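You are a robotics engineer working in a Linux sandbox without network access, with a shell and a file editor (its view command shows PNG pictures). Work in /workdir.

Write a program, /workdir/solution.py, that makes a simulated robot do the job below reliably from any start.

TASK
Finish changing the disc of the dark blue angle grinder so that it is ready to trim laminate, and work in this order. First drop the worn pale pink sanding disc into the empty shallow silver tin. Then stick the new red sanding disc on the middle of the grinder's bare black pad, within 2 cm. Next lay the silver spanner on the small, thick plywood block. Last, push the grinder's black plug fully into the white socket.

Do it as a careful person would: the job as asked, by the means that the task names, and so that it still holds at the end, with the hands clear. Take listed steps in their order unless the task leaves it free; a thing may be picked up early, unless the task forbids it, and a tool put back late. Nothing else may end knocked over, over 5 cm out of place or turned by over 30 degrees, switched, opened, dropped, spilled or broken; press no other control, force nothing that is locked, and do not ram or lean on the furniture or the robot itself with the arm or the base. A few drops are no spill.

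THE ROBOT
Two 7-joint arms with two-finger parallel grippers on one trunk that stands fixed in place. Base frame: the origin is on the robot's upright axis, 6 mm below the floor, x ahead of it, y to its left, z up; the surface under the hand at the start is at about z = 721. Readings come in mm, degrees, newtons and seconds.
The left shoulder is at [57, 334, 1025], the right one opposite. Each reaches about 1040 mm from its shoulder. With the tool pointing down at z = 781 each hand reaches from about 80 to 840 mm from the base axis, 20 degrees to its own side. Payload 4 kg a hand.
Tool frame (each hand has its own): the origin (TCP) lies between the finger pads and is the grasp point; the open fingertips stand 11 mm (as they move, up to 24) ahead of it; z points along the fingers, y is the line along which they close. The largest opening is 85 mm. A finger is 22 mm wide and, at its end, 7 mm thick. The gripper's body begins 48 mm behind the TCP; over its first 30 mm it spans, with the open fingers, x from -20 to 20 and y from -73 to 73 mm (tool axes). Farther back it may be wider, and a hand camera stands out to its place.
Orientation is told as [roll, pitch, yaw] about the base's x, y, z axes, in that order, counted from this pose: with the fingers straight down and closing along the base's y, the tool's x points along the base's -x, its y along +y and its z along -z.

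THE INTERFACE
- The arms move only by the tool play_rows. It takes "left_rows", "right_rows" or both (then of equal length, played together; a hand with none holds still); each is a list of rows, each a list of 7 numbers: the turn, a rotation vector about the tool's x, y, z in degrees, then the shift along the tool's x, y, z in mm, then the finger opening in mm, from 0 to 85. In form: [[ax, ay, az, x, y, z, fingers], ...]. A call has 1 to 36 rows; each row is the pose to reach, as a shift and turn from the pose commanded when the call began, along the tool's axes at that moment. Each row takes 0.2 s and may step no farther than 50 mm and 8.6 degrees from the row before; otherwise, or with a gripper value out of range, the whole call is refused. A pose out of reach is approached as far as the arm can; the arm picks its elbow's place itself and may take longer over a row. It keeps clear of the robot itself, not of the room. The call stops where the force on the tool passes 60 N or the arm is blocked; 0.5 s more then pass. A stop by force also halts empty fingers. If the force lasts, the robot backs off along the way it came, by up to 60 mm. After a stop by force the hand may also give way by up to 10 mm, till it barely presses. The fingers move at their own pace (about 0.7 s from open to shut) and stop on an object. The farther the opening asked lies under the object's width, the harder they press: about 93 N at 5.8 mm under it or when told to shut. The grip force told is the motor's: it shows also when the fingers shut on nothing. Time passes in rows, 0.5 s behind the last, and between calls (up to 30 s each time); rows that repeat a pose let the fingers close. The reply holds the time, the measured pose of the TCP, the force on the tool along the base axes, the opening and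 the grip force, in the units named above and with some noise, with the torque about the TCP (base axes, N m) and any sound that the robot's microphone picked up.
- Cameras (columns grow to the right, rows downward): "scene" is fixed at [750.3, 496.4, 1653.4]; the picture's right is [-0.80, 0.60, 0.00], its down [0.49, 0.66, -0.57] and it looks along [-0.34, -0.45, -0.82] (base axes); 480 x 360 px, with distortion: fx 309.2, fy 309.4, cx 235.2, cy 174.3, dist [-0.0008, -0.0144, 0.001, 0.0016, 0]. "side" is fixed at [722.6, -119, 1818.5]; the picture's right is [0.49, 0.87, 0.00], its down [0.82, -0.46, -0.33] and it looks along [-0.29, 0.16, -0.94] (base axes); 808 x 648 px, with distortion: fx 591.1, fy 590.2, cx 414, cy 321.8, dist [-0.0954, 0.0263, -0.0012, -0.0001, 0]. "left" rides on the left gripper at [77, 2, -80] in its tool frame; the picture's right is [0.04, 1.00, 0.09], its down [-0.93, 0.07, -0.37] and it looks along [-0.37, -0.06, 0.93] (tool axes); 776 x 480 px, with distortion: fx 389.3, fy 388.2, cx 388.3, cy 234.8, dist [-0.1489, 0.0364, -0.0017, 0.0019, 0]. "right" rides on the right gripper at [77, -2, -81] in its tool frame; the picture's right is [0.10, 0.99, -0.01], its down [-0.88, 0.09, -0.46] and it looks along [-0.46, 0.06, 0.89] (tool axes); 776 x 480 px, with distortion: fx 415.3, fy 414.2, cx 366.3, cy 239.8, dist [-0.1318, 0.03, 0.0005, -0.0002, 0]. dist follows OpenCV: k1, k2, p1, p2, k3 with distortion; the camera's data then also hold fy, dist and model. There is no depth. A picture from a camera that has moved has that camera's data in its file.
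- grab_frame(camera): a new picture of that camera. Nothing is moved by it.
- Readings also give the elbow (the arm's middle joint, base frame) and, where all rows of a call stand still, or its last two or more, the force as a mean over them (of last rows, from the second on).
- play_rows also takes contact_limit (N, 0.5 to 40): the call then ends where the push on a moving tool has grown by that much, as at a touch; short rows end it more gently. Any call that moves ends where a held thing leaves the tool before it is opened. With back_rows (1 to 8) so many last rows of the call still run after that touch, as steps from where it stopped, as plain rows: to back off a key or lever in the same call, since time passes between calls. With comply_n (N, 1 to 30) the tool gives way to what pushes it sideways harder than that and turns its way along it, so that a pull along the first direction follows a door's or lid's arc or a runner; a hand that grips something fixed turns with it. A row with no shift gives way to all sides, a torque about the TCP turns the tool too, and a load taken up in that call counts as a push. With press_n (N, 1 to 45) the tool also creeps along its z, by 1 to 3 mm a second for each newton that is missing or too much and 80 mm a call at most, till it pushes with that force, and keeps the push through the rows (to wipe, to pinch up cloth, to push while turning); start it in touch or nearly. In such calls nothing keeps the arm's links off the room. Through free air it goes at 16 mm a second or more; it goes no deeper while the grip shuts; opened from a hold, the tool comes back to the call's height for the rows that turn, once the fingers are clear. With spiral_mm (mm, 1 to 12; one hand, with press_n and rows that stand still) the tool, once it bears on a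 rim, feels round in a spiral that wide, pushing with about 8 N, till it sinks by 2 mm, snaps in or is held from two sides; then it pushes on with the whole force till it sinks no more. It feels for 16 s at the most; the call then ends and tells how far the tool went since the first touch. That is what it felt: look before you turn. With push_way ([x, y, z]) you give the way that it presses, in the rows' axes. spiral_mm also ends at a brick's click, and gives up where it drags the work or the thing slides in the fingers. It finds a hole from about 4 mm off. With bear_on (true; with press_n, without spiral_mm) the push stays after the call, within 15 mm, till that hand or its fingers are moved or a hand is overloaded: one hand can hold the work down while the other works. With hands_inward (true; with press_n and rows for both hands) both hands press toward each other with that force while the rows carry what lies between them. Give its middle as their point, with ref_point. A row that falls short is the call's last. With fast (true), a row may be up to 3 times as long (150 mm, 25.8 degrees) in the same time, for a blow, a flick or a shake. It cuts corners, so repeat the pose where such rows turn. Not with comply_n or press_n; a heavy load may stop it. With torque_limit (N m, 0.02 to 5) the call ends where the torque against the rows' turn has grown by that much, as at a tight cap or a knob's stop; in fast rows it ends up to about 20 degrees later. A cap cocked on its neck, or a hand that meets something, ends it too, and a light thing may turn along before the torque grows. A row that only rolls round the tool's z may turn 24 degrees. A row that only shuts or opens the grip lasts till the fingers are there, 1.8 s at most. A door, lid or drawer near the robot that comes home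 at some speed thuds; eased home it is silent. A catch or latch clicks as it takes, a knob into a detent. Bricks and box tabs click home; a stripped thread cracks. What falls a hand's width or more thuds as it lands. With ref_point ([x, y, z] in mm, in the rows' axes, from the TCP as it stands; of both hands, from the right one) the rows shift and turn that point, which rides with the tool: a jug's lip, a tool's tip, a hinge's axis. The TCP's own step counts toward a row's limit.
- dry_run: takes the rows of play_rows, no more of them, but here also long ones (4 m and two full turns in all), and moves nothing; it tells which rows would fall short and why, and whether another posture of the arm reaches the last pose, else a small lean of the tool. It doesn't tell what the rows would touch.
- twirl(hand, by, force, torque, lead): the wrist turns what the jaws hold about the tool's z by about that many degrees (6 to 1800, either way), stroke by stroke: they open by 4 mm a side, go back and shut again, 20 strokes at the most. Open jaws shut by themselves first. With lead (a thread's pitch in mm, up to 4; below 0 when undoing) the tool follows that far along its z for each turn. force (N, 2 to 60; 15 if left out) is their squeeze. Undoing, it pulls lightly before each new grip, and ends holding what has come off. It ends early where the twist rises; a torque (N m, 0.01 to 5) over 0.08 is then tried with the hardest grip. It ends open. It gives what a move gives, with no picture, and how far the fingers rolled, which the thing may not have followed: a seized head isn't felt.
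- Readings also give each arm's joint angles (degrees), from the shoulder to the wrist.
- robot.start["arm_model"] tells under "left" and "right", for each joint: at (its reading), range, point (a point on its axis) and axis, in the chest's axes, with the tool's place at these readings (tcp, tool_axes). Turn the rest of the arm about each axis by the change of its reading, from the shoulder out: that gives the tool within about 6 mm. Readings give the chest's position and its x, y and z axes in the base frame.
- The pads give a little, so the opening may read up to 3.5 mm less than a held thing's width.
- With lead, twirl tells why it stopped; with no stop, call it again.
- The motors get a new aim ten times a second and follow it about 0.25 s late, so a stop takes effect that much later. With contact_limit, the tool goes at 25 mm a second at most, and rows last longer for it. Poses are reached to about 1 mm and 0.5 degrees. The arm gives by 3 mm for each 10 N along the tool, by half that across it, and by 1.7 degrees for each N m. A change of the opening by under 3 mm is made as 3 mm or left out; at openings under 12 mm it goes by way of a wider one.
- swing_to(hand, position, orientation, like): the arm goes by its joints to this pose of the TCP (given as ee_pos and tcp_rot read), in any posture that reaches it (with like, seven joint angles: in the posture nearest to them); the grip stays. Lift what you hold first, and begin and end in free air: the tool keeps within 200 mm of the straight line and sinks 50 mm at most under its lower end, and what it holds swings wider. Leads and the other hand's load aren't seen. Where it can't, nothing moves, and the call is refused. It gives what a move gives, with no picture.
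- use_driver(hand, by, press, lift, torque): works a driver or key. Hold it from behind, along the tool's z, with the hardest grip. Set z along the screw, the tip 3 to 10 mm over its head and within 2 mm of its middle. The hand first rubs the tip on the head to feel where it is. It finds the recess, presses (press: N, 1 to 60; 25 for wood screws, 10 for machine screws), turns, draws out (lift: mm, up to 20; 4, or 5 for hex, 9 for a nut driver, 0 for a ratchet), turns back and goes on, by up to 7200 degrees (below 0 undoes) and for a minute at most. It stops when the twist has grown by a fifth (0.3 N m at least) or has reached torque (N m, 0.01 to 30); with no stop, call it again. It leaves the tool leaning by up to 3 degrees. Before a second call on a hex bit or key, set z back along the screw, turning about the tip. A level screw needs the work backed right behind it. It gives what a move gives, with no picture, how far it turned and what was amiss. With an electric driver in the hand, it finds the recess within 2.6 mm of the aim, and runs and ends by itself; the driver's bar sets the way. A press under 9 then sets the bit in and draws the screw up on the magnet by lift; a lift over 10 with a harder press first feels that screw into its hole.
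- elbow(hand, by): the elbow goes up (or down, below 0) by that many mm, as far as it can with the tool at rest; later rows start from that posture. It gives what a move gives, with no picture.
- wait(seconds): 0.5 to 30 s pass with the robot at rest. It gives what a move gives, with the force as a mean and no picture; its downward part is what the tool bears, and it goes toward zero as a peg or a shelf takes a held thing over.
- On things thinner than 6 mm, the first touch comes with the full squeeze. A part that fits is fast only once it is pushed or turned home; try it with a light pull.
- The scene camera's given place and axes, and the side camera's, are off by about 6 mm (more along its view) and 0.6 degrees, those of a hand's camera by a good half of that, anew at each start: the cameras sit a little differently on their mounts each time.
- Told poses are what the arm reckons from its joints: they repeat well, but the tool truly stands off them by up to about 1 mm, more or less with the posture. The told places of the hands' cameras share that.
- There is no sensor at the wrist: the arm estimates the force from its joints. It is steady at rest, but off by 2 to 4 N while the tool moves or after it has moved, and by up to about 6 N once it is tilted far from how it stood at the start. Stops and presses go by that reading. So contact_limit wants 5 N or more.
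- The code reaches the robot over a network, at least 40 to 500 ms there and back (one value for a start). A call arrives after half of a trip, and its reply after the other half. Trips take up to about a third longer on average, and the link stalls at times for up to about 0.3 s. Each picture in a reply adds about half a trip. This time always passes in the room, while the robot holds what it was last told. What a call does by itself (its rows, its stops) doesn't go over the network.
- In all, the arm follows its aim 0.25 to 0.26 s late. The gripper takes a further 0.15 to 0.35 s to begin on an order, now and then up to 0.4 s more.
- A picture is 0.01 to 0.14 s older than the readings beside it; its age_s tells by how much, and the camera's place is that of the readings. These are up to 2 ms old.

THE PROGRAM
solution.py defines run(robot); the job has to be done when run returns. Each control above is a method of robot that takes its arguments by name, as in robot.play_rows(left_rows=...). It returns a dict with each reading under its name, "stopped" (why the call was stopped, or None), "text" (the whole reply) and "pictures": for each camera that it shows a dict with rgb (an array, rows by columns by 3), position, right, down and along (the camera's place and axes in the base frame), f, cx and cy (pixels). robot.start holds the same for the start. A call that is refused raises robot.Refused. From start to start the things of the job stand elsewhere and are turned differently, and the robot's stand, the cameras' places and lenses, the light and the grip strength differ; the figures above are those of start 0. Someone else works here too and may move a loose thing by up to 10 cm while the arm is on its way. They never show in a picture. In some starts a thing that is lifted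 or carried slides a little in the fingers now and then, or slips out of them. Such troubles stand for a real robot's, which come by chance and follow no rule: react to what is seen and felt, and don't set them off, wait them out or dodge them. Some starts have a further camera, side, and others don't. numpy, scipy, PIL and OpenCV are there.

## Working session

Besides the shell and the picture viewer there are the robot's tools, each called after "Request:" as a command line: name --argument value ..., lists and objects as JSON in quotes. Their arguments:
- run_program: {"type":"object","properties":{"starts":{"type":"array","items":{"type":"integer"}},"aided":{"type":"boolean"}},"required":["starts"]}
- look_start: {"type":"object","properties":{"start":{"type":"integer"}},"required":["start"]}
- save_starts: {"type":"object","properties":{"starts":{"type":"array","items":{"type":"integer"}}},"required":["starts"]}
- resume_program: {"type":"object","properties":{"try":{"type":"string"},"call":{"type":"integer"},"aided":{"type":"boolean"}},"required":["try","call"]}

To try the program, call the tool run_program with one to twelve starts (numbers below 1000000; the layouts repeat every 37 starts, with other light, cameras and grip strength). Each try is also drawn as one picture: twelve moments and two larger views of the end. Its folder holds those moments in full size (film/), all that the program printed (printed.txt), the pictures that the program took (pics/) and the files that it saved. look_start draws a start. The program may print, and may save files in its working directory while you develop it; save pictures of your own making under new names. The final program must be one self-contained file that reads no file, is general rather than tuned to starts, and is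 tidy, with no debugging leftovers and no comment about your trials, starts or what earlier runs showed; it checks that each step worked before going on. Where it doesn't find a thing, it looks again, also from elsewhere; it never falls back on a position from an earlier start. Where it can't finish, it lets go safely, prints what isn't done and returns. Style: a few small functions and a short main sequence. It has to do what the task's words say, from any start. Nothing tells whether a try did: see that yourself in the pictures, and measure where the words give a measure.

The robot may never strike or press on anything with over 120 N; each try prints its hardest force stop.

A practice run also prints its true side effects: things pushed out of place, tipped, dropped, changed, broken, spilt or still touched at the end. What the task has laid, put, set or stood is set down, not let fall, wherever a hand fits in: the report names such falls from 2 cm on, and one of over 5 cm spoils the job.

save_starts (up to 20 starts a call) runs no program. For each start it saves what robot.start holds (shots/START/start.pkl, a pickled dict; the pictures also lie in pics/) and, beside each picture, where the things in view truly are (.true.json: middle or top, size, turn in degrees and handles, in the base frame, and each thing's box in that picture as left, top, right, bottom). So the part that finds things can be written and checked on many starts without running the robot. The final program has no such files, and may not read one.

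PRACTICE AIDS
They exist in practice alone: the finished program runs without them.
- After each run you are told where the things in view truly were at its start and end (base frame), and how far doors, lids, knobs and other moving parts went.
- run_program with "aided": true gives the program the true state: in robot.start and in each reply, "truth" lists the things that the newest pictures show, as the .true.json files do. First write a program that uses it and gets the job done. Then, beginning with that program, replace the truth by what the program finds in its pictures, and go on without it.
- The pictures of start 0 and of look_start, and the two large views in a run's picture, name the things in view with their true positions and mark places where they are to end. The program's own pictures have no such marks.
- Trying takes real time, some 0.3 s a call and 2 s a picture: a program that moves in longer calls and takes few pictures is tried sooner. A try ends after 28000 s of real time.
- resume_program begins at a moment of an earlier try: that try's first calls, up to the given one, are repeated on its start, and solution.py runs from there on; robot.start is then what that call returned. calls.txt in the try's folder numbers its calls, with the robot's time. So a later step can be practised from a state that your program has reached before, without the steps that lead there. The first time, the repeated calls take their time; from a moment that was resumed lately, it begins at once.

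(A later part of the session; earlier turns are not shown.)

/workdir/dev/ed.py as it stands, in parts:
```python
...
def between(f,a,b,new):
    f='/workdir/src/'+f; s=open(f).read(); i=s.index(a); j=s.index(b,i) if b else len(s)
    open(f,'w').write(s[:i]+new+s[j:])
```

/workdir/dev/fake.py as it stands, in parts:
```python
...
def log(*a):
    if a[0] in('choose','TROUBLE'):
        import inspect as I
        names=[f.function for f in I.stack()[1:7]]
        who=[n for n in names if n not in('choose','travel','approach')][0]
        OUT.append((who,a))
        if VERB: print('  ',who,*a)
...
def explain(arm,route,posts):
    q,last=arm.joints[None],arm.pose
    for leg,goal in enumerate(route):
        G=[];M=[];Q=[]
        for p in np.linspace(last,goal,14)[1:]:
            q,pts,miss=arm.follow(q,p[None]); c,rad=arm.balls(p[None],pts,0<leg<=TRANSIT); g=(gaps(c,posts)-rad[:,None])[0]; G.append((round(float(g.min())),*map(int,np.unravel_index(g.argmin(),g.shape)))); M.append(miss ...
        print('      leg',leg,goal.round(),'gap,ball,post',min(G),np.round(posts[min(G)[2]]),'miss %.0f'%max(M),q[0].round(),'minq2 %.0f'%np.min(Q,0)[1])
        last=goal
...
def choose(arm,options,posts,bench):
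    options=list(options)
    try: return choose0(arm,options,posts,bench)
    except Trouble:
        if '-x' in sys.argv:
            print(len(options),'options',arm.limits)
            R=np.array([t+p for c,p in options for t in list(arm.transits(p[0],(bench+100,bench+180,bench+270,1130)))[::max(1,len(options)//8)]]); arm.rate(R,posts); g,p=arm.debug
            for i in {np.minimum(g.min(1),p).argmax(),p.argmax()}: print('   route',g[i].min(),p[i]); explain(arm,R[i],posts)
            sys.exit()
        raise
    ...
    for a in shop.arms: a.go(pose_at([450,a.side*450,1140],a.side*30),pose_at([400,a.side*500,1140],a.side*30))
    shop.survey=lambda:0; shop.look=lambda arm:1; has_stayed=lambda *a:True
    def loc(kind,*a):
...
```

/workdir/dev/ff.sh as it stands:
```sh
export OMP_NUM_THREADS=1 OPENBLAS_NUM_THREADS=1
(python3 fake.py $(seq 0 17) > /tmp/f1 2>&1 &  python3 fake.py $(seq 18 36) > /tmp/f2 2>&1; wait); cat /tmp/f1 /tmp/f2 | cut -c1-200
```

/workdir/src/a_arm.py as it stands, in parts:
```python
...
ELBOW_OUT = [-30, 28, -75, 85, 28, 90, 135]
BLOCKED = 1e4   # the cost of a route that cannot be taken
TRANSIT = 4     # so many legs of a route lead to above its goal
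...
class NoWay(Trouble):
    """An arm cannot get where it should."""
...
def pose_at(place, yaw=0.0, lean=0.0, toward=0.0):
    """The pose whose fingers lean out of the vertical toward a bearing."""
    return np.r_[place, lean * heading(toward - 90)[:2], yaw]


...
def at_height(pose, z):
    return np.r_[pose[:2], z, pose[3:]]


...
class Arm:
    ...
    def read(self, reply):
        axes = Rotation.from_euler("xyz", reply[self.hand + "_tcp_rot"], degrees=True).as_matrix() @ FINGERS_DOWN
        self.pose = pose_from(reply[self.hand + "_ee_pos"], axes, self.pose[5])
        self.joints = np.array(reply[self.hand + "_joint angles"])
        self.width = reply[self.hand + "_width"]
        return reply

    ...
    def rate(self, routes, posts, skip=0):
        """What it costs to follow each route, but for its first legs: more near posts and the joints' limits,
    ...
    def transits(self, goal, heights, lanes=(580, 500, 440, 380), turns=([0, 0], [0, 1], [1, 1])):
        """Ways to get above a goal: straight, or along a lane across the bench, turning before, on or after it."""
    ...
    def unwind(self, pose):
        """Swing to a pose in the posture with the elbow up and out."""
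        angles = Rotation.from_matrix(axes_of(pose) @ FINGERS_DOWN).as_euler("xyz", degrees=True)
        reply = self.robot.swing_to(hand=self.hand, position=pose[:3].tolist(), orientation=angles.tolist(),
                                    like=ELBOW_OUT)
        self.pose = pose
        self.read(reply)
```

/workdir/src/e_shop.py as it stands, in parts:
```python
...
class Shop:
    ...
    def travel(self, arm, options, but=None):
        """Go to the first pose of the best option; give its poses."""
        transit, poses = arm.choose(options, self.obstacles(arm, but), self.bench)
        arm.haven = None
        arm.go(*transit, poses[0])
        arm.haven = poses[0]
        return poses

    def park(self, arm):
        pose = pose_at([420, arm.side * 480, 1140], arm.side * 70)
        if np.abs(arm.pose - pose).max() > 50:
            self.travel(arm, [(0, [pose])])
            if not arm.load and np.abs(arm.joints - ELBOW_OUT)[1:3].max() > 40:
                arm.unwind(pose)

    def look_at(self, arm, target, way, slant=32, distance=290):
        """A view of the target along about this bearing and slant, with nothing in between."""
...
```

```bash
cd /workdir; cat src/b_view.py src/c_find.py src/d_plug.py; cat dev/lab.py dev/ed.py dev/resume.py dev/pics.py
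```

```text
# ---------------------------------------------------------------- pictures

class View:
    """A picture from a hand's camera. Its colours are kept as logarithms
    against the white of the bench: lightness, redness and yellowness."""

    def __init__(self, arm, picture):
        self.arm = arm
        self.lens = np.array([[picture["f"], 0, picture["cx"]], [0, picture.get("fy", picture["f"]), picture["cy"]], UP])
        self.distortion = np.array(picture.get("dist", np.zeros(5)), float)
        self.told = np.array(picture["position"]), np.c_[picture["right"], picture["down"], picture["along"]]
        self.correct(arm.camera_error)
        self.grey = cv2.cvtColor(picture["rgb"], cv2.COLOR_RGB2GRAY)
        self.free = np.pad(np.ones_like(self.grey, np.float32)[3:-3, 3:-3], 3)
        self.hide_gripper(arm)
        logs = np.log(cv2.GaussianBlur(picture["rgb"].astype(np.float32), (0, 0), 0.7) + 15)
        unclipped = (self.free > 0) & (picture["rgb"].max(2) < 250)
        white = np.median(logs[unclipped & (self.grey >= np.percentile(self.grey[unclipped], 75))], 0)
        logs = np.minimum(logs - white, np.log(np.float32(270)) - white.max())
        self.colour = logs @ np.float32([[1 / 3, 1, 0], [1 / 3, -1, 1], [1 / 3, 0, -1]])

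    def correct(self, error):
        place, axes = self.told
        self.place, self.axes = place + axes @ error[:3], axes @ turn(error[3:])

    def hide_gripper(self, arm):
        jaw = arm.width / 2
        tip = np.interp(arm.width, [40, 65, WIDE], [TIP, 20, 11]) + 5
        for side in (1, -1):
            outline = [(jaw - 4, tip), (jaw + 14, tip), (78, -45), (78, -62), (0, -62), (jaw - 4, -30)]
            corners = np.array([[x, side * y, z] for y, z in outline for x in (-17, 17)])
            self.hide(arm.pose[:3] + corners @ axes_of(arm.pose).T)

    def hide(self, corners):
        cv2.fillConvexPoly(self.free, cv2.convexHull(self.project(corners).astype(np.int32)), 0)

    def without(self, posts):
        """The view with what lies behind these upright cylinders left out."""
        view = copy.copy(self)
        view.free = self.free.copy()
        for x, y, foot, top, radius in posts:
            rim = radius * heading(np.arange(0, 360, 20)) + [x, y, 0]
            view.hide(np.r_[rim + foot * UP, rim + top * UP])
        return view

    def project(self, points):
        seen = (points - self.place) @ self.axes
        x, y = np.moveaxis(seen[..., :2] / seen[..., 2:].clip(1), -1, 0).clip(-3, 3)
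        k1, k2, p1, p2, k3 = self.distortion
        r = x * x + y * y
        gain = 1 + r * (k1 + r * (k2 + r * k3)) + 2 * p1 * y + 2 * p2 * x
        return np.stack([x * gain + p2 * r, y * gain + p1 * r], -1) * self.lens.diagonal()[:2] + self.lens[:2, 2]

    def rays(self, pixels):
        flat = cv2.undistortPointsIter(np.reshape(pixels, (-1, 1, 2)).astype(float), self.lens, self.distortion,
                                       None, None, (cv2.TERM_CRITERIA_COUNT, 20, 0))[:, 0]
        return unit(np.c_[flat, np.ones(len(flat))] @ self.axes.T)

    def sample(self, points):
        """Colours at a grid of points in the room, and whether the picture shows them."""
        pixels = self.project(points).astype(np.float32)
        return (cv2.remap(self.colour, pixels, None, cv2.INTER_LINEAR, borderMode=cv2.BORDER_REPLICATE),
                cv2.remap(self.free, pixels, None, cv2.INTER_NEAREST))


def crossing(view_a, pixels_a, view_b, pixels_b):
    """Where pairs of sight lines come nearest, and by how much they miss each other."""
    a, b, base = view_a.rays(pixels_a), view_b.rays(pixels_b), view_b.place - view_a.place
    normal = np.cross(a, b)
    depth = (np.cross(base, b) * normal).sum(1) / (normal * normal).sum(1)
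    return view_a.place + a * depth[:, None], unit(normal) @ base


def calibrate(views, arms):
    """Correct the cameras' mounts by the marks that the views share; give the height of the bench."""
    sift, pairs = cv2.SIFT_create(1500, contrastThreshold=0.008), []
    marks = [(view, *sift.detectAndCompute(view.grey, view.free.astype(np.uint8))) for view in views]
    for (a, keys_a, looks_a), (b, keys_b, looks_b) in itertools.combinations(marks, 2):
        pixels = np.array([(keys_a[m.queryIdx].pt, keys_b[m.trainIdx].pt)
                           for m, rival in cv2.BFMatcher().knnMatch(looks_a, looks_b, k=2)
                           if m.distance < 0.75 * rival.distance])
        if len(pixels):
            points, miss = crossing(a, pixels[:, 0], b, pixels[:, 1])
            sound = (np.abs(miss) < 15) & (np.abs(points - [600, 0, 800]) < [350, 700, 250]).all(1)
            if sound.sum() >= 10:
                pairs.append((a, pixels[sound, 0], b, pixels[sound, 1]))

    def misses(errors):
        for arm, error in zip(arms, errors.reshape(-1, 6)):
            arm.camera_error = error * [3, 3, 6, 0.3, 0.3, 0.3]
        for view in views:
            view.correct(view.arm.camera_error)
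        return np.concatenate([crossing(*pair)[1] for pair in pairs] + [np.repeat(errors / 10, 100)])

    misses(optimize.least_squares(misses, np.zeros(6 * len(arms)), loss="cauchy", f_scale=0.7, max_nfev=25).x)
    points = np.concatenate([crossing(*pair)[0] for pair in pairs])
    _, cell, crowd = np.unique(points[:, :2] // 50, axis=0, return_inverse=True, return_counts=True)
    area, levels = np.histogram(points[:, 2], np.arange(550, 1050, 0.5), weights=1 / (crowd[cell] + 3))
    return levels[ndimage.gaussian_filter1d(area, 3).argmax()]


# ---------------------------------------------------------- finding things

def ring(radius, x=0.0, count=48):
    """An outline: rows of a point and the direction of the edge there."""
    angles = np.arange(count) * 360 / count
    return np.c_[radius * heading(angles) + [x, 0, 0], heading(angles + 90)]


def sides(length, width, count=12, taper=0.0):
    """The two long sides of an oblong."""
    return np.array([[x * length, side * (width + x * taper) / 2, 0, -side, 0, 0]
                     for side in (1, -1) for x in np.linspace(-0.45, 0.45, count)])


def oblong(length, width):
    return np.r_[sides(length, width), sides(width, length)[:, [1, 0, 2, 4, 3, 5]] * [1, 1, 1, 1, -1, 1]]


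@dataclass(eq=False)
class Kind:
    """How a thing's top looks."""
    name: str
    height: float           # over the bench, as a rule
    outline: np.ndarray
    period: int             # the outline repeats after this turn
    inset: float            # the colour holds this far inside the outline
    colour: tuple
    spread: tuple
    least: float = 0.3      # share of the outline that has to be seen
    beyond: object = None   # edges that must not be there
    parts: int = 1          # so many equal parts of the outline must each be there
    solid: object = None    # gives the outline of a thing that is not flat


WORN = Kind("worn disc", 118, ring(49), 0, 15, (-0.35, 0.22, 0.09), (0.5, 0.12, 0.12), 0.38)
NEW = Kind("new disc", 72, ring(49), 0, 15, (-0.65, 0.55, 0.08), (0.5, 0.2, 0.2), 0.45)
PAD = Kind("grinder pad", 100, ring(48), 0, 15, (-1.1, 0, 0.02), (0.55, 0.1, 0.1))
TIN = Kind("shallow tin", 51, ring(60), 0, 15, (-0.45, 0, 0.02), (0.5, 0.1, 0.1), 0.22)
TUB = Kind("screw tub", 76, ring(35), 0, 10, (-0.9, 0.45, 0.62), (0.6, 0.25, 0.3), 0)
BLOCK = Kind("plywood block", 18, oblong(136, 97), 180, 15, (-0.1, 0.11, 0.16), (0.45, 0.08, 0.09))
SPANNER_ENDS = np.r_[ring(10.3, -75, 15)[2:-1], ring(6, -75, 10), ring(14, 71, 16)[np.r_[-6:-1, 2:7]]]
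SPANNER = Kind("spanner", 4, np.r_[SPANNER_ENDS, sides(116, 13.4, 16, taper=4.5)], 360, 0,
               (-0.15, 0.05, 0.08), (0.7, 0.16, 0.2), 0.4, beyond=np.r_[sides(240, 13, 2), sides(270, 13, 2)], parts=2)
SOCKET = Kind("socket", 43, np.r_[oblong(83, 83), ring(2.9, -9.6, 12), ring(2.9, 9.6, 12)],
              180, 12, (0.05, 0, 0), (0.6, 0.12, 0.12))
BOTTLE = Kind("glue bottle", 8, ring(38), 0, 22, (-0.6, 0.42, 0.12), (0.5, 0.25, 0.2), 0)
GRINDER = Kind("grinder", 40, oblong(170, 58), 180, 22, (-1, -0.07, -0.1), (0.6, 0.12, 0.12), 0)


class Thing(namedtuple("Thing", "kind place axes scale support", defaults=[0])):
    """A thing as found; support is the share of its outline that the best views show."""

    @property
    def radius(self):
        return self.scale * np.linalg.norm(self.kind.outline[:, :2], axis=1).max()

    def outline(self, eye=np.full(3, 999)):
        """Points of its outline as seen from the eye, and the directions of the edge there."""
        rows = self.kind.solid((eye - self.place) @ self.axes / self.scale) if self.kind.solid else self.kind.outline
        return self.place + self.scale * rows[:, :3] @ self.axes.T, rows[:, 3:] @ self.axes.T

    def post(self, foot=0):
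        return [*self.place[:2], foot, self.place[2], self.radius]

    def into_tool(self, pose):
        return self._replace(place=(self.place - pose[:3]) @ axes_of(pose), axes=axes_of(pose).T @ self.axes)

    def from_tool(self, pose):
        return self._replace(place=pose[:3] + axes_of(pose) @ self.place, axes=axes_of(pose) @ self.axes)


def apart(a, b):
    """The level distance between two things."""
    return np.linalg.norm((a.place - b.place)[:2])


def likeness(colours, kind):
    return np.exp(-0.5 * (((colours - np.float32(kind.colour)) / np.float32(kind.spread)) ** 2).sum(-1) ** 2)


def level_grid(centre, reach, z, pitch=2.0):
    x, y = np.mgrid[-reach[0]:reach[0]:pitch, -reach[1]:reach[1]:pitch]
    return np.dstack([x + centre[0], y + centre[1], np.full_like(x, z)])


def overlay(views, grid, kind):
    """Lay the views on a level grid: the edges that they agree on (as doubled angles), and the kind's colour."""
    edges, colour, seen = 0, 0, 0
    for view in views:
        colours, free = view.sample(grid)
        slope = cv2.Sobel(colours, -1, 0, 1) + 1j * cv2.Sobel(colours, -1, 1, 0)
        edge = slope ** 2 @ np.float32([1, 2, 2])
        edges += free * edge / (np.abs(edge) + 0.08)
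        colour += free * likeness(colours, kind)
        seen += free
    return edges / (seen + 0.5), cv2.erode(colour / (seen + 0.1), np.ones((7, 7)))


def search(kind, views, grids, scales, count=3):
    """The few places, with turn and size, where the views best show the kind's outline round its colour."""
    rows, columns = grids[0].shape[:2]
    best, guesses, which = np.zeros((rows, columns), np.float32), [], np.zeros((rows, columns), int)

    def under(padded, points):
        return (padded[i:i + rows, j:j + columns] for i, j, _ in np.rint(70 + points / 2).astype(int))

    def agreement(outline):
        ways = (outline[:, 3:] @ axes.T @ [1, -1j, 0]).tolist()
        return ((layer * -way ** 2).real for layer, way in zip(under(edges, scale * outline[:, :3] @ axes.T), ways))

    inside = kind.outline[::2, :3] + kind.inset * np.cross(UP, kind.outline[::2, 3:])
    for grid in grids:
        edges, colour = (np.pad(layer, 70) for layer in overlay(views, grid, kind))
        colour = np.log(colour + 0.03)
        for scale, yaw in itertools.product(scales, np.arange(0, kind.period or 1, 5)):
            axes = turn(UP * yaw)
            score = np.exp(sum(under(colour, scale * inside @ axes.T)) / len(inside))
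            for part in np.split(kind.outline, kind.parts):
                score *= (sum(agreement(part)) / len(part)).clip(0.01) ** (1 / kind.parts)
            if kind.beyond is not None:
                score *= 1 - (sum(agreement(kind.beyond)) / len(kind.beyond)).clip(0)
            which[score > best], best = len(guesses), np.maximum(best, score)
            guesses.append((grid, axes, scale))
    for _ in range(count):
        i, j = np.unravel_index(best.argmax(), best.shape)
        grid, axes, scale = guesses[which[i, j]]
        yield Thing(kind, grid[i, j], axes, scale, best[i, j])
        best[max(i - 25, 0):i + 25, max(j - 25, 0):j + 25] = 0


def trace_edges(thing, view, reach):
    """Points of the thing's outline, their outward ways, how far along these an edge lies, and its strength."""
    points, along = thing.outline(view.place)
    outward = unit(np.cross(along, view.place - points))
    pixel = np.linalg.norm(view.place - thing.place) / view.lens[0, 0]
    reach = max(reach, 2 * pixel)
    offsets = np.arange(-int(4 * reach / pixel) - 4, int(4 * reach / pixel) + 5) * pixel / 4
    across = points[:, None] + outward[:, None] * offsets[:, None]
    strips = [view.sample(across + along[:, None] * shift) for shift in ([0] if thing.kind.solid else range(-2, 3))]
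    colours, free = (np.mean(layers, 0) for layers in zip(*strips))
    rise, offsets = colours[:, 8:] - colours[:, :-8], offsets[4:-4]
    if thing.kind.solid:
        strength = rise[..., 0].clip(0) * (colours[:, :-8, 0] < -0.6)
    else:
        strength = np.sqrt(rise ** 2 @ [1, 2, 2])
    strength *= free.min(1, keepdims=True) * (strength == ndimage.maximum_filter1d(strength, 3, mode="constant", cval=9))
    peak = (strength * np.exp(-(offsets / reach) ** 2)).argmax(1)
    strength = strength[np.arange(len(peak)), peak] ** 2
    return points, outward / pixel, offsets[peak] / pixel, strength / (strength + 0.005)


def fit(thing, views, slack, reaches=(6, 4, 3, 2, 1)):
    """Move a thing till its outline lies on the views' edges. slack: how far its place (mm),
    its turn (degrees) and its scale may be off."""
    slack = np.r_[slack[:3], np.radians(slack[3:6]), slack[6]]
    moved = np.zeros(7)
    for reach in reaches:
        points, outward, offset, strength = map(np.array, zip(*[trace_edges(thing, view, reach) for view in views]))
        lever = points - thing.place
        rates = np.dstack([outward, np.cross(lever, outward), (lever * outward).sum(2)]) * slack
        step = np.zeros(7)
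        for tolerance in (reach, reach / 2, 0.7):
            weight = strength / (1 + ((offset - rates @ step) / max(tolerance, 0.7)) ** 2)
            step = np.linalg.solve(np.einsum("vn,vni,vnj", weight, rates, rates) + 10 * np.eye(7),
                                   np.einsum("vn,vni", weight * offset, rates) - 10 * moved)
        moved += step
        shares = np.sort((strength * (np.abs(offset - rates @ step) < 1.2)).mean(1))
        step = step * slack
        thing = Thing(thing.kind, thing.place + step[:3], turn(np.degrees(step[3:6])) @ thing.axes,
                      thing.scale * (1 + step[6]), shares[-3:].mean())
    return thing


def plug_silhouette(eye):
    """The outline of the plug's rounded body and of its cord sleeve, seen from a point in its own
    axes: x along the row of pins, y away from the cord, z away from the pins."""
    core, rounding = np.array([11.7, 13.6, 5.8]), 4.9
    ways = np.r_[np.eye(3), -np.eye(3)]
    outward, across = unit(np.cross(ways, eye)), 1 - np.abs(ways)
    rims = np.array(list(itertools.product((-1, 1), repeat=3)))[:, None] * core * across + rounding * outward
    spread = (rims * outward).sum(2) / ((eye - rims) * unit(eye * across)).sum(2).clip(1)
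    rims = rims[spread.argmax(0), range(6)]
    edge = np.repeat(range(6), [7, 7, 4] * 2)
    along = np.concatenate([np.linspace(-1, 1, count) for count in [7, 7, 4] * 2])[:, None]
    side = np.repeat([1, 4], 5)
    sleeve = 4.8 * outward[side] + [[0, -y, 2] for y in (23, 25, 27, 29, 31) * 2]
    return np.c_[np.r_[rims[edge] + along * ways[edge] * core, sleeve], ways[np.r_[edge, side]]]


PLUG = Kind("plug", 28, ring(22), 0, 12, (-1.3, 0, 0), (0.55, 0.12, 0.12), 0.66, solid=plug_silhouette)


def best_fits(guesses, views, slack, reaches):
    return sorted((fit(guess, views, slack, reaches) for guess in guesses), key=lambda thing: -thing.support)


def pins_seen(plug, views):
    """How clearly the views show two thin rods where the plug would have its pins."""
    pins = plug.place + plug.scale * np.array([[x, 0, -z] for x in (-9.4, 9.4) for z in range(16, 28, 2)]) @ plug.axes.T
    contrasts = []
    for view in views:
        across = unit(np.cross(plug.axes[:, 2], view.place - plug.place))
        colours, free = view.sample(pins[:, None] + np.linspace(-4, 4, 9)[:, None] * across)
        light = colours[..., 0]
        rod = np.maximum(light.max(1) - light[:, [0, -1]].max(1), light[:, [0, -1]].min(1) - light.min(1))
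        contrasts.append(np.median(rod * free.min(1)))
    return np.mean(contrasts)


def fit_plug(place, views, scale):
    """The plug's whole pose, whichever way it lies."""
    views = [view for view in views if view.sample(place[None, None])[1].all()] or views
    slack = [15, 15, 15, 30, 30, 30, 0.01]
    tilts = [[0, 0, 0], [40, 0, 0], [-40, 0, 0], [0, 40, 0], [0, -40, 0], [85, 0, 0], [0, 85, 0]]
    plugs = best_fits((Thing(PLUG, place, turn(UP * yaw) @ turn(tilt), scale)
                       for yaw in range(0, 360, 30) for tilt in tilts), views, slack, (10, 7, 4, 2))
    plugs = best_fits((plug._replace(axes=plug.axes @ swap) for plug in plugs[:3]
                       for swap in Rotation.create_group("O").as_matrix()), views, slack, (5, 3, 2, 1))
    plugs = best_fits((plugs[0]._replace(axes=plugs[0].axes * [flip, 1, flip]) for flip in (1, -1)),
                      views, slack[:6] + [0.04], (3, 2, 1))
    log("flips", [(round(p.axes[2, 2], 2), round(p.support, 2), round(pins_seen(p, views), 3)) for p in plugs])
    return max(plugs, key=lambda plug: plug.support + 3 * pins_seen(plug, views) + 0.1 * plug.axes[2, 2])


def find(kind, views, centre, reach, heights, scale=None):
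    """The best match for a kind in a part of the bench, at one of these heights."""
    scales = [0.92, 0.96, 1, 1.05, 1.1] if scale is None or kind is PLUG else [scale]
    matches = []
    for rough in search(kind, views, [level_grid(centre, reach, z) for z in heights], scales):
        if rough.support > max([0.03] + [score for score, _ in matches]):
            thing = (fit_plug(rough.place, views, scale) if kind is PLUG else
                     fit(rough, views, [20, 20, min(10, kind.height / 3), 0, 0, 10, 0.03 if scale else 0.1]))
            log("find", kind.name, len(views), thing.place.round(1), "%.2f %.2f scale %.2f" % (rough.support, thing.support, thing.scale))
            if thing.support > kind.least:
                matches.append((rough.support * thing.support, thing))
    if not matches:
        raise Unseen(f"the {kind.name} is not to be seen")
    return max(matches, key=lambda match: match[0])[1]


def find_stand(disc, views):
    """The tin that a disc lies on: a narrow one hidden under the new disc, a wider one under the worn."""
    if disc.kind is NEW:
        return disc._replace(scale=0.73 * disc.scale)
    views = [view.without([np.add(disc.post(disc.place[2]), [0, 0, 0, 0, 1])]) for view in views]
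    guesses = (disc._replace(place=disc.place + 20 * way, scale=1.09 * disc.scale) for way in heading(np.arange(0, 360, 20)))
    return best_fits(guesses, views, [20, 20, 1, 0, 0, 0, 0.01], (5, 3, 2, 1))[0]


def has_stayed(thing, views):
    seen = fit(thing, views, [10, 10, 0, 0, 0, 3, 0.01])
    log("stayed", thing.kind.name, (seen.place - thing.place)[:2].round(1), round(seen.support, 2))
    return seen.support > thing.kind.least and apart(seen, thing) < 10
from common import *
import sys,time
np.set_printoptions(suppress=True,linewidth=200,precision=2)
LOG={}
def log(k,*a): LOG[k]=a
for f in sorted(glob.glob('/workdir/src/[a-z]_*.py')): exec(compile(open(f).read(),f,'exec'))
class FA:
    def __init__(s,h): s.hand=h; s.camera_error=np.zeros(6)
def ids(): return [int(a) for a in sys.argv[1:] if a.isdigit()] or sorted(int(os.path.basename(f)[:-4]) for f in glob.glob('/workdir/data/*.pkl'))
def data(s,cal=True):
    S=pickle.load(open(f'/workdir/data/{s}.pkl','rb')); arms={h:FA(h) for h in('left','right')}; V=[]
    cf=f'/workdir/data/{s}.cal'; c=pickle.load(open(cf,'rb')) if cal and os.path.exists(cf) else None
    for p in S:
        a=arms[p['hand']]; a.pose=p['pose']; a.width=p['width']; p['rgb']=cv2.imdecode(p['png'],1)
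        if c: a.camera_error=c[p['hand']]
        v=View(a,p); v.tag=p['tag']; v.rgb=p['rgb']; v.truth=p['truth']; v.pose=p['pose']; v.pic=p; V.append(v)
    sv=[v for v in V if v.tag=='survey']
    if not c:
        z=calibrate(sv,list(arms.values())); c={h:a.camera_error for h,a in arms.items()}; c['z']=z; pickle.dump(c,open(cf,'wb'))
        for v in V: v.correct(v.arm.camera_error)
    return sv,V,sv[-1].truth,c['z']
def top(t): return np.array(t['top'] if 'top' in t else [*t['centre'][:2],t['foot_top_z'][1]],float)
def posts(T,z,skip=()):
    P=[]
    for n in ('used sanding disc','new coarse disc','shallow tin','wood stain tin','small wax polish tin','cut-off glue bottle'):
        if n in T and n not in skip: t=T[n]; P.append([*t['centre'][:2],t['foot_top_z'][0],t['foot_top_z'][1],t['size'][0]/2+3])
    return P
def draw(v,f,half=55,out=240,rgb=None):
    u,w=v.project(f.place); h=half*v.lens[0,0]/((f.place-v.place)@v.axes[:,2]); k=out/(2*h)
    im=cv2.warpAffine(v.rgb,np.array([[k,0,out/2-k*u],[0,k,out/2-k*w]]),(out,out),flags=cv2.INTER_CUBIC)
    P,_,off,st=trace_edges(f,v,1)
    for p,o,a in zip((v.project(P)-[u,w])*k+out/2,off,st): cv2.circle(im,(int(p[0]+.5),int(p[1]+.5)),1,(0,255,0) if a>.5 and abs(o)<1.2 else (255,0,0),-1)
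    return im
def rundir(r):
    return sorted(glob.glob(f'/workdir/runs/*_start{r}' if '_' not in str(r) else '/workdir/runs/%03d_start%d'%tuple(map(int,r.split('_')))))[-1]
def meta(r): return pickle.load(open(rundir(r)+'/meta.pkl','rb'))
def rviews(r,idx=None):
    run=rundir(r); S=meta(r)
    fs=[f for f in sorted(glob.glob(run+'/pics/*.png'),key=lambda f:int(os.path.basename(f).split('_')[0])) if not os.path.basename(f).startswith('000')]
    V=[]
    for i in (range(len(S)) if idx is None else idx):
        p=S[i]; a=FA(p['hand']); a.pose=p['pose']; a.width=p['width']
        a.camera_error=next((q['err'] for q in S[i:] if q['hand']==p['hand'] and q['bench']),p['err'])
        p['rgb']=cv2.imread(fs[i])[:,:,::-1].copy(); v=View(a,p); v.rgb=p['rgb']; v.truth=p['truth']; v.pose=p['pose']; v.pic=p; v.i=i; V.append(v)
    return V
def rect(v,place,axes,half,pitch):
    y,x=np.mgrid[half[1]:-half[1]:-pitch,-half[0]:half[0]:pitch]
    P=place+x[...,None]*axes[:,0]+y[...,None]*axes[:,1]
    return cv2.remap(v.rgb,v.project(P).astype(np.float32),None,cv2.INTER_CUBIC)
def sub(f,*pairs):
    f='/workdir/src/'+f; s=open(f).read()
    for a,b in pairs:
        assert a in s,(f,a)
        s=s.replace(a,b)
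    open(f,'w').write(s)
def between(f,a,b,new):
    f='/workdir/src/'+f; s=open(f).read(); i=s.index(a); j=s.index(b,i) if b else len(s)
    open(f,'w').write(s[:i]+new+s[j:])
# resume.py RUN_START PIC body.txt : builds a solution.py with restore(robot) giving the Shop as at that picture
from lab import *
import subprocess
r,i,body=sys.argv[1],int(sys.argv[2]),sys.argv[3]
S=meta(r); p=S[i]
L=lambda x:x.tolist() if hasattr(x,'tolist') else [L(a) for a in x] if isinstance(x,(tuple,list)) else x
err={q['hand']:L(q['err']) for q in S if q['bench']}
T=p['truth']; stands=p.get('stands') or {k:(top(T[n]),np.eye(3),T[n]['size'][0]/98,0) for k,n in(('worn disc','wood stain tin'),('new disc','small wax polish tin')) if n in T}
open('/tmp/res.txt','w').write(f'''

def restore(robot):
    K={{k.name:k for k in globals().values() if isinstance(k,Kind)}}
    mk=lambda n,t: Thing(K[n],np.array(t[0]),np.array(t[1]),t[2],t[3])
    shop=Shop(robot); shop.bench={float(p['bench'])}
    shop.things={{K[n]:mk(n,t) for n,t in {({n:L(t) for n,t in p['things'].items()})}.items()}}
    shop.stands={{K[n]:mk(n,t) for n,t in {({n:L(t) for n,t in stands.items()})}.items()}}
    shop.scale=shop.things[PAD].scale
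    for a in shop.arms:
        a.camera_error=np.array({err}.get(a.hand,[0]*6)); st={({h:L(v) for h,v in p['arms'].items()})}[a.hand]
        a.pose[5]=st[0][5]+wrap(a.pose[5]-st[0][5]); a.opening=min(85,a.width)
        if st[2]: a.load=mk(st[3],st[2]); a.taken_at=np.array(st[5]); a.opening=0
    return shop
'''+open(body).read())
subprocess.run(['python3','build.py','/tmp/res.txt'])
import sys
from common import *
run=sorted(glob.glob(f'/workdir/runs/*_start{sys.argv[1]}' if '_' not in sys.argv[1] else '/workdir/runs/%03d_start%d'%tuple(map(int,sys.argv[1].split('_')))))[-1]
fs=[f for f in sorted(glob.glob(run+'/pics/*.png')) if not os.path.basename(f).startswith('000')]
idx=[i for a in sys.argv[2].split(',') for i in (range(int(a.split('-')[0]),int(a.split('-')[1])+1) if '-' in a else [int(a)]) if i<len(fs)]
cols=int(sys.argv[3]) if len(sys.argv)>3 else 3
print(run,len(fs),'pictures'); w=min(776,1560//cols)
sheet([cv2.imread(fs[i])[:,:,::-1] for i in idx],cols,'/tmp/a.png',[f'{i}:'+os.path.basename(fs[i])[:-4] for i in idx],(w,w*480//776))
```

```bash
cd /workdir/dev; python3 - <<'E'
from ed import *
s=open('fake.py').read()
s=s.replace("shop.survey=lambda:0; ","STEPS[0]=('s',lambda s:0); shop.views=[]; ")
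open('fake.py','w').write(s)
E
export OMP_NUM_THREADS=1; python3 fake.py 5 -42 -v | cut -c1-150 | grep -v look_at
```

```text
   take_disc choose left [ 435.  -99. 1020.   29.  -80.  110.] cost 45 gap 7 (5) play 19
   drop_disc choose left [778.  39. 942.   0. -30.  90.] cost 0 gap 21 (5) play 37
   take_disc choose left [416.  84. 973.  43. -74. 120.] cost 92 gap 3 (6) play 23
   lay_disc choose left [ 642.  452. 1006.   10.  -57.  100.] cost 73 gap 6 (7) play 7
   press_disc choose left [678. 458. 993.   0.  -0. 180.] cost 6 gap 18 (10) play 16
   park choose left [ 420.  480. 1140.    0.   -0.   70.] cost 0 gap 32 (13) play 24
   take_spanner choose left [861. 178. 894.  12. -35.   6.] cost 112 gap 17 (13) play 39
   lay_spanner choose left [416. 278. 912.  34.  15. 100.] cost 123 gap 1 (6) play 15
   park choose left [ 420.  480. 1140.    0.   -0.   70.] cost 0 gap 138 (29) play 24
   take_plug choose right [448. -80. 939.  -2. -14. -16.] cost 78 gap 18 (5) play 28
   push_plug choose right [ 422. -389.  917.   -2.   30. -176.] cost 160 gap 28 (5) play 31
   park choose right [ 420. -480. 1140.    0.   -0.  -70.] cost 0 gap 185 (21) play 25
5 rows 1115 calls 104 25s look max 76 | take_di 92 g3 (6) p23|lay_dis 73 g6 (7) p7|take_sp 112 g17 (13) p39|lay_spa 123 g1 (6) p15|take_pl 78 g18 (5) 
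```

```bash
cd /workdir/dev; time sh ff.sh
```

```text
0 rows 1061 calls 103 17s look max 63 | take_di 90 g3 (6) p18
1 rows 1077 calls 104 16s look max 54 | take_di 70 g3 (5) p11|take_di 98 g3 (6) p32
2 rows 1063 calls 104 15s look max 47 | take_di 95 g3 (5) p7|take_di 107 g3 (6) p20|take_sp 101 g8 (13) p21|lay_spa 96 g3 (6) p18
3 rows 1332 calls 125 44s look max 93 | take_di 103 g3 (6) p18|take_sp 149 g20 (0) p11|bring !spanner|take_sp 92 g7 (13) p23|lay_spa 67 g5 (13) p22
4 rows 1146 calls 106 19s look max 97 | take_di 103 g3 (5) p8|take_di 122 g3 (6) p28|lay_dis 73 g7 (11) p18|push_pl 76 g29 (20) p16
5 rows 1128 calls 104 19s look max 66 | take_di 92 g3 (6) p23|lay_dis 73 g6 (7) p7|take_sp 87 g6 (11) p25|lay_spa 73 g1 (6) p14|take_pl 78 g18 (5) p28|push_pl 160 g28 (5) p31
6 rows 1118 calls 105 23s look max 73 | take_di 78 g3 (5) p14|take_di 88 g3 (6) p29|lay_spa 144 g-1 (13) p28|push_pl 81 g30 (20) p19
7 rows 1133 calls 107 22s look max 54 | take_di 105 g3 (5) p8|take_di 87 g3 (6) p24
8 rows 1046 calls 105 17s look max 84 | take_di 86 g3 (6) p25|lay_dis 98 g3 (11) p11
9 rows 1140 calls 104 16s look max 43 | take_di 87 g3 (5) p9|take_di 98 g3 (6) p31|take_pl 86 g7 (5) p17
10 rows 1148 calls 105 18s look max 69 | take_di 93 g3 (6) p18|lay_dis 81 g6 (12) p11
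11 rows 1146 calls 104 25s look max 91 | take_di 104 g3 (6) p19|lay_dis 154 g-2 (12) p25
12 rows 1117 calls 104 29s look max 58 | take_di 77 g3 (5) p11|take_di 116 g3 (6) p26|lay_spa 118 g-2 (14) p16
13 rows 1108 calls 105 26s look max 94 | take_di 73 g3 (6) p11|lay_spa 83 g7 (12) p5
14 rows 1170 calls 105 20s look max 60 | take_di 99 g3 (6) p17
15 rows 1103 calls 104 22s look max 50 | take_di 106 g3 (5) p1|take_di 121 g3 (6) p24
16 rows 1209 calls 108 21s look max 61 | take_di 73 g4 (5) p10|take_di 92 g3 (6) p13
17 rows 1127 calls 103 19s look max 71 | take_di 95 g3 (6) p31|push_pl 91 g31 (21) p34
18 rows 1175 calls 107 19s look max 91 | take_di 86 g3 (6) p26|lay_dis 93 g4 (11) p22
19 rows 1123 calls 105 28s look max 98 | take_di 68 g3 (5) p15|take_di 79 g3 (6) p16
Not done: spanner onto the block, plug into the socket (the left arm has no free way there).
20 rows 589 calls 54 7s look max 116 | take_di 133 g3 (6) p16
21 rows 1039 calls 103 21s look max 49 | take_di 92 g3 (6) p21|take_sp 108 g2 (11) p11|lay_spa 152 g-3 (13) p1
22 rows 1046 calls 103 18s look max 75 | 
23 rows 1189 calls 105 20s look max 46 | take_di 83 g3 (6) p13|take_pl 125 g8 (24) p19
24 rows 1080 calls 105 21s look max 56 | take_di 90 g3 (5) p16|take_di 67 g3 (6) p17|lay_dis 96 g7 (7) p5|take_sp 110 g7 (14) p25|push_pl 95 g32 (21) p20
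25 rows 1085 calls 105 19s look max 92 | take_di 74 g3 (5) p8|take_di 92 g3 (6) p25|lay_dis 68 g7 (7) p23
26 rows 1148 calls 107 22s look max 56 | take_di 82 g3 (5) p19|take_di 74 g3 (6) p19|lay_dis 70 g7 (7) p10
27 rows 1176 calls 105 18s look max 62 | take_di 77 g3 (5) p18|take_di 101 g3 (6) p17
28 rows 1134 calls 105 21s look max 63 | take_di 104 g3 (6) p23
29 rows 1043 calls 104 21s look max 75 | take_di 78 g3 (5) p6|take_di 104 g3 (6) p25|lay_spa 200 g-2 (12) p13|push_pl 80 g32 (20) p33
30 rows 1057 calls 104 19s look max 74 | take_di 79 g3 (5) p14|take_di 70 g3 (6) p23|take_sp 95 g18 (5) p21
31 rows 1077 calls 104 26s look max 59 | take_di 95 g3 (5) p18|take_di 98 g3 (6) p31
32 rows 1167 calls 105 23s look max 46 | take_di 68 g3 (5) p15|take_di 107 g3 (6) p12
33 rows 1179 calls 103 20s look max 86 | take_di 119 g3 (6) p9|take_pl 112 g10 (2) p12
34 rows 1106 calls 104 21s look max 78 | take_di 101 g3 (5) p7|take_di 100 g3 (6) p28|lay_dis 93 g7 (7) p26|take_pl 81 g6 (0) p20
Not done: spanner onto the block, plug into the socket (the left arm has no free way there).
35 rows 1838 calls 167 101s look max 88 | take_di 104 g3 (5) p6|take_di 102 g3 (6) p15|take_sp 72 g8 (6) p11|bring !spanner|bring !spanner|put_bac 79 g2 (0) p26|take_sp 72 g8 (6) p11|bring !spanner|br
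36 rows 1134 calls 105 17s look max 79 | take_di 100 g3 (5) p18|take_di 96 g3 (6) p26
real	7m45.392s
user	10m56.399s
sys	0m3.052s
```

```bash
cd /workdir/dev; export OMP_NUM_THREADS=1; (python3 fake.py 20 -v -x | cut -c1-170 | tail -22 > /tmp/g1 & python3 fake.py 35 -v -x | cut -c1-170 | grep -v look_at | tail -22 > /tmp/g2; wait); cat /tmp/g1 /tmp/g2
```

```text
   take_disc choose left [ 434. -125.  941.   15.  -84.  100.] cost 57 gap 4 (5) play 22
   drop_disc choose left [ 695. -134.  867.    8.  -29.  105.] cost 2 gap 20 (5) play 19
   look_at choose left [ 610. -167.  914.    7.  -19.   20.] cost 60 gap 35 (5) play 14
   look_at choose left [610. -90. 914.  -7. -19. -20.] cost 43 gap 61 (5) play 34
   look_at choose left [659. -31. 914. -17. -10. 300.] cost 35 gap 48 (5) play 32
   look_at choose left [566.  16. 955.   4.   2. 120.] cost 9 gap 52 (13) play 27
   look_at choose left [477.  32. 955.   3.  -4.  40.] cost 3 gap 115 (5) play 37
   look_at choose left [465. 101. 955.  -2.  -5. -20.] cost 6 gap 129 (13) play 43
   take_disc choose left [438.  23. 904.  43. -74. 120.] cost 133 gap 3 (6) play 16
   lay_disc choose left [674. 363. 916. -22. -61.  70.] cost 44 gap 7 (7) play 12
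   look_at choose left [610. 387. 975.  -7. -19. -20.] cost 51 gap 49 (13) play 4
   look_at choose left [ 711.  326. 1011.  -10.    2.   80.] cost 116 gap 5 (13) play 11
   look_at choose left [ 727.  328. 1011.   -9.   -5.  120.] cost 78 gap 3 (13) play 18
   press_disc choose left [713. 353. 918. -10.  -0. 180.] cost 54 gap 11 (13) play 8
1 options [[-175. -126. -175.    2. -175. -117. -175.]
 [ 175.  126.  175.  145.  175.  117.  175.]]
   route 7.782772827148431 -4.444985834754947
      leg 0 [713. 353. 918. -10.  -0. 180.] gap,ball,post (11, 4, 13) [700. 219. 942. 986.  71.] miss 0 [   1.   56.   25.   43.  150.  -87. -164.] minq2 56
      leg 1 [440. 353. 918.  -0.  -0. 180.] gap,ball,post (9, 4, 13) [700. 219. 942. 986.  71.] miss 0 [  22.   20.   34.  111.  166.  -53. -161.] minq2 20
      leg 2 [ 440.  480. 1140.    0.   -0.  180.] gap,ball,post (135, 0, 29) [483. 357. 707. 776.  35.] miss 0 [   8.   14.   41.   75.  171.  -94. -149.] minq2 13
      leg 3 [ 420.  480. 1140.    0.   -0.   70.] gap,ball,post (259, 21, 2) [   0    0    0 2000   50] miss 4 [ -3.  10.  25.  78. 175. -92. -42.] minq2 10
      leg 4 [ 420.  480. 1140.    0.   -0.   70.] gap,ball,post (261, 21, 2) [   0    0    0 2000   50] miss 4 [ -2.  10.  27.  78. 175. -92. -42.] minq2 10
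   park choose right [ 420. -480. 1140.    0.   -0.  -70.] cost 0 gap 121 (5) play 23
   take_disc choose left [403. -49. 983.  43. -74. 120.] cost 102 gap 3 (6) play 15
   lay_disc choose left [ 665.  324. 1006.  -22.  -61.   70.] cost 42 gap 7 (7) play 14
   press_disc choose left [ 706.  309. 1003.    0.   -0.  120.] cost 19 gap 18 (10) play 7
   park choose left [ 420.  480. 1140.    0.   -0.   70.] cost 0 gap 28 (13) play 25
   take_spanner choose left [701.   1. 903.  10. -10.  80.] cost 72 gap 8 (6) play 11
360 options [[-175. -126. -175.    2. -175. -117. -175.]
 [ 175.  126.  175.  145.  175.  117.  175.]]
   route -42.869909984061074 31.39614440989267
      leg 0 [701.   1. 903.  10. -10.  80.] gap,ball,post (32, 14, 13) [ 662.  131. 1046. 1096.   79.] miss 0 [ 28.  69. -35.  19.  47.  93.  62.] minq2 69
      leg 1 [701.   1. 903.  10. -10.  80.] gap,ball,post (7, 20, 12) [ 662.  131.  782. 1090.   51.] miss 0 [ 28.  69. -35.  19.  47.  93.  62.] minq2 69
      leg 2 [407. 173. 921.   4.  14. 199.] gap,ball,post (-43, 19, 12) [ 662.  131.  782. 1090.   51.] miss 0 [  6.  30. -26.  96.  10.  71. -53.] minq2 30
      leg 3 [407. 173. 921.   4.  14. 199.] gap,ball,post (54, 6, 13) [ 662.  131. 1046. 1096.   79.] miss 0 [  6.  30. -26.  96.  10.  71. -53.] minq2 30
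      leg 4 [407. 173. 921.   4.  14. 199.] gap,ball,post (54, 6, 13) [ 662.  131. 1046. 1096.   79.] miss 0 [  6.  30. -26.  96.  10.  71. -53.] minq2 30
      leg 5 [407. 173. 849.   4.  14. 199.] gap,ball,post (22, 0, 16) [411. 145. 782. 801.  23.] miss 0 [  7.  37. -24. 101.  13.  60. -55.] minq2 31
   route -38.22466799557382 -18.241600806012638
      leg 0 [701.   1. 903.  10. -10.  80.] gap,ball,post (32, 14, 13) [ 662.  131. 1046. 1096.   79.] miss 0 [ 28.  69. -35.  19.  47.  93.  62.] minq2 69
      leg 1 [701.   1. 903.  10. -10.  80.] gap,ball,post (7, 20, 12) [ 662.  131.  782. 1090.   51.] miss 0 [ 28.  69. -35.  19.  47.  93.  62.] minq2 69
      leg 2 [393. 172. 924.   4. -16. 302.] gap,ball,post (-28, 20, 12) [ 662.  131.  782. 1090.   51.] miss 1 [  41.   11.    6.  123.   20.   37. -172.] minq2 11
      leg 3 [393. 172. 924.   4. -16. 302.] gap,ball,post (64, 19, 6) [498.   6. 782. 860.  40.] miss 0 [  41.   11.    6.  123.   20.   37. -172.] minq2 11
      leg 4 [393. 172. 924.   4. -16. 302.] gap,ball,post (64, 19, 6) [498.   6. 782. 860.  40.] miss 0 [  41.   11.    6.  123.   20.   37. -172.] minq2 11
      leg 5 [393. 172. 852.   4. -16. 302.] gap,ball,post (26, 8, 16) [411. 145. 782. 801.  23.] miss 6 [  48.   20.   15.  129.   21.   21. -175.] minq2 11
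```

```bash
cd /workdir/dev; export OMP_NUM_THREADS=1; python3 - <<'E'
s=open('fake.py').read()
old=s[s.index("            R=np.array([t+p"):s.index("            sys.exit()")]
new='''            G=np.array([p for c,p in options]); D=np.array([[*t,*p] for p in G for t in arm.transits(p[0],[0],[540],[[0,1]])]); H=np.array([c for c,p in options])+arm.rate(D,posts,TRANSIT).reshape(len(G),-1).min(1); print('hopes',np.sort(H)[:8].round())
            g,p=arm.debug; m=np.minimum(g.min(1),p).reshape(len(G),-1).max(1)
            R=np.array([[*t,*p] for p in G[np.argsort(-m)[:8]] for t in arm.transits(p[0],(bench+100,bench+180,bench+270,1130))]); arm.rate(R,posts); g,p=arm.debug
            for i in {np.minimum(g.min(1),p).argmax()}: print('   route',g[i].min(),p[i]); explain(arm,R[i],posts)
'''
open('fake.py','w').write(s.replace(old,new))
E
python3 fake.py 35 -v -x | cut -c1-170 | grep -v look_at | tail -11
```

```text
   take_spanner choose left [701.   1. 903.  10. -10.  80.] cost 72 gap 8 (6) play 11
360 options [[-175. -126. -175.    2. -175. -117. -175.]
 [ 175.  126.  175.  145.  175.  117.  175.]]
hopes [ 0.  0.  5.  5.  5.  5. 10. 10.]
   route -21.64385986328125 31.39614440989267
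      leg 0 [701.   1. 903.  10. -10.  80.] gap,ball,post (32, 14, 13) [ 662.  131. 1046. 1096.   79.] miss 0 [ 28.  69. -35.  19.  47.  93.  62.] minq2 69
      leg 1 [380.   1. 903.   0.  -0. 244.] gap,ball,post (-16, 20, 12) [ 662.  131.  782. 1090.   51.] miss 0 [  36.   30.  -15.   96.    9.   55. -118.] minq2 30
      leg 2 [380. 175. 925.  -0.   0. 244.] gap,ball,post (60, 25, 29) [448. 318. 782. 859.  40.] miss 0 [ 14.  16. -14. 113.   5.  52. -95.] minq2 16
      leg 3 [405. 175. 925.  -1.   9. 244.] gap,ball,post (51, 25, 29) [448. 318. 782. 859.  40.] miss 0 [ 10.  24. -14. 102.   1.  63. -89.] minq2 17
      leg 4 [405. 175. 925.  -1.   9. 244.] gap,ball,post (51, 25, 29) [448. 318. 782. 859.  40.] miss 0 [ 10.  24. -14. 102.   1.  63. -89.] minq2 24
      leg 5 [405. 175. 853.  -1.   9. 244.] gap,ball,post (27, 0, 16) [411. 145. 782. 801.  23.] miss 0 [ 11.  31. -13. 107.   3.  51. -90.] minq2 25
```

```bash
cd /workdir/dev; export OMP_NUM_THREADS=1; python3 - <<'E'
from ed import *
between('a_arm.py','    def transits(','    def unwind(','''    def transits(self, goal, heights, sidesteps=(0,), lanes=(580, 500, 440, 380), turns=([0, 0], [0, 1], [1, 1])):
        """Ways to get above a goal: straight, or along a lane across the bench, turning before, on or after it."""
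        for z in heights:
            start, end = (at_height(pose, max(pose[2], z)) for pose in (self.pose, goal))
            yield [start, start, end, end]
            for x, aside, lean, yaws in itertools.product(lanes, sidesteps, (1, 0), turns):
                lane = np.array([start, end]) * [0, 1, 1, lean, lean, 1] + [x, aside, 0, 0, 0, 0]
                lane[:, 5] = lane[yaws, 5]
                yield [start, *lane, end]

    def best_route(self, poses, posts, heights):
        for sidesteps in ([0], [-100, 100]):
            routes = np.array([[*transit, *poses] for transit in self.transits(poses[0], heights, sidesteps)])
            lengths = np.linalg.norm(np.diff(np.insert(routes, 0, self.pose, axis=1), axis=1), axis=2).sum(1)
            costs = self.rate(routes, posts) + (lengths - lengths.min()) / 40
            if costs.min() < BLOCKED:
                break
        self.note = "gap %.0f (%d) play %.0f" % (self.debug[0][costs.argmin()].min(), self.debug[0][costs.argmin()].argmin(), self.debug[1][costs.argmin()])  # log
        return routes[costs.argmin()], costs.min()

    def choose(self, options, posts, bench):
        """Of options (cost, poses) the cheapest that can be done: the way to it, and its poses."""
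        options = list(options)
        if not options:
            raise NoWay("there is no hold for the fingers")
        costs, goals = map(np.array, zip(*options))
        drafts = np.array([[*transit, *poses] for poses in goals
                           for transit in self.transits(poses[0], [0], lanes=[540], turns=[[0, 1]])])
        hopes = costs + self.rate(drafts, posts, TRANSIT).reshape(len(goals), -1).min(1)
        best, least = None, 1500
        while hopes.min() < least:
            index = hopes.argmin()
            route, cost = self.best_route(goals[index], posts, (bench + 100, bench + 180, bench + 270, 1130))
            if costs[index] + cost < least:
                best, least = route, costs[index] + cost
                note = self.note  # log
            hopes += 20 + 40 * (np.abs(goals[:, 0, 5] - goals[index, 0, 5]) < 15)
            hopes[index] = BLOCKED
        if best is None:
            raise NoWay(f"the {self.hand} arm has no free way there")
        log("choose", self.hand, best[TRANSIT].round(), "cost %.0f" % least, note)
        return np.split(best, [TRANSIT])

''')
between('e_shop.py','    def park(','    def look_at(','''    def park(self, arm):
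        """Take an arm out of the way, and back to its usual posture."""
        place = [420, arm.side * 480, 1140]
        pose = pose_at(place, arm.side * 70)
        if np.abs(arm.pose - pose).max() > 50:
            self.travel(arm, [(abs(yaw - 70), [pose_at(place, arm.side * yaw)]) for yaw in range(-50, 311, 60)])
            if not arm.load and (np.abs(arm.joints - ELBOW_OUT)[1:] > [40, 40, 90, 90, 90, 180]).any():
                arm.unwind(pose)

''')
E
(python3 fake.py 20 | cut -c1-200 > /tmp/g1 & python3 fake.py 35 | cut -c1-200 > /tmp/g2; wait); cat /tmp/g1 /tmp/g2
```

```text
20 rows 1153 calls 104 31s look max 116 | take_di 133 g3 (6) p16
35 rows 1079 calls 105 28s look max 72 | take_di 104 g3 (5) p6|take_di 102 g3 (6) p15|take_sp 72 g8 (6) p11|lay_spa 107 g3 (12) p15
```

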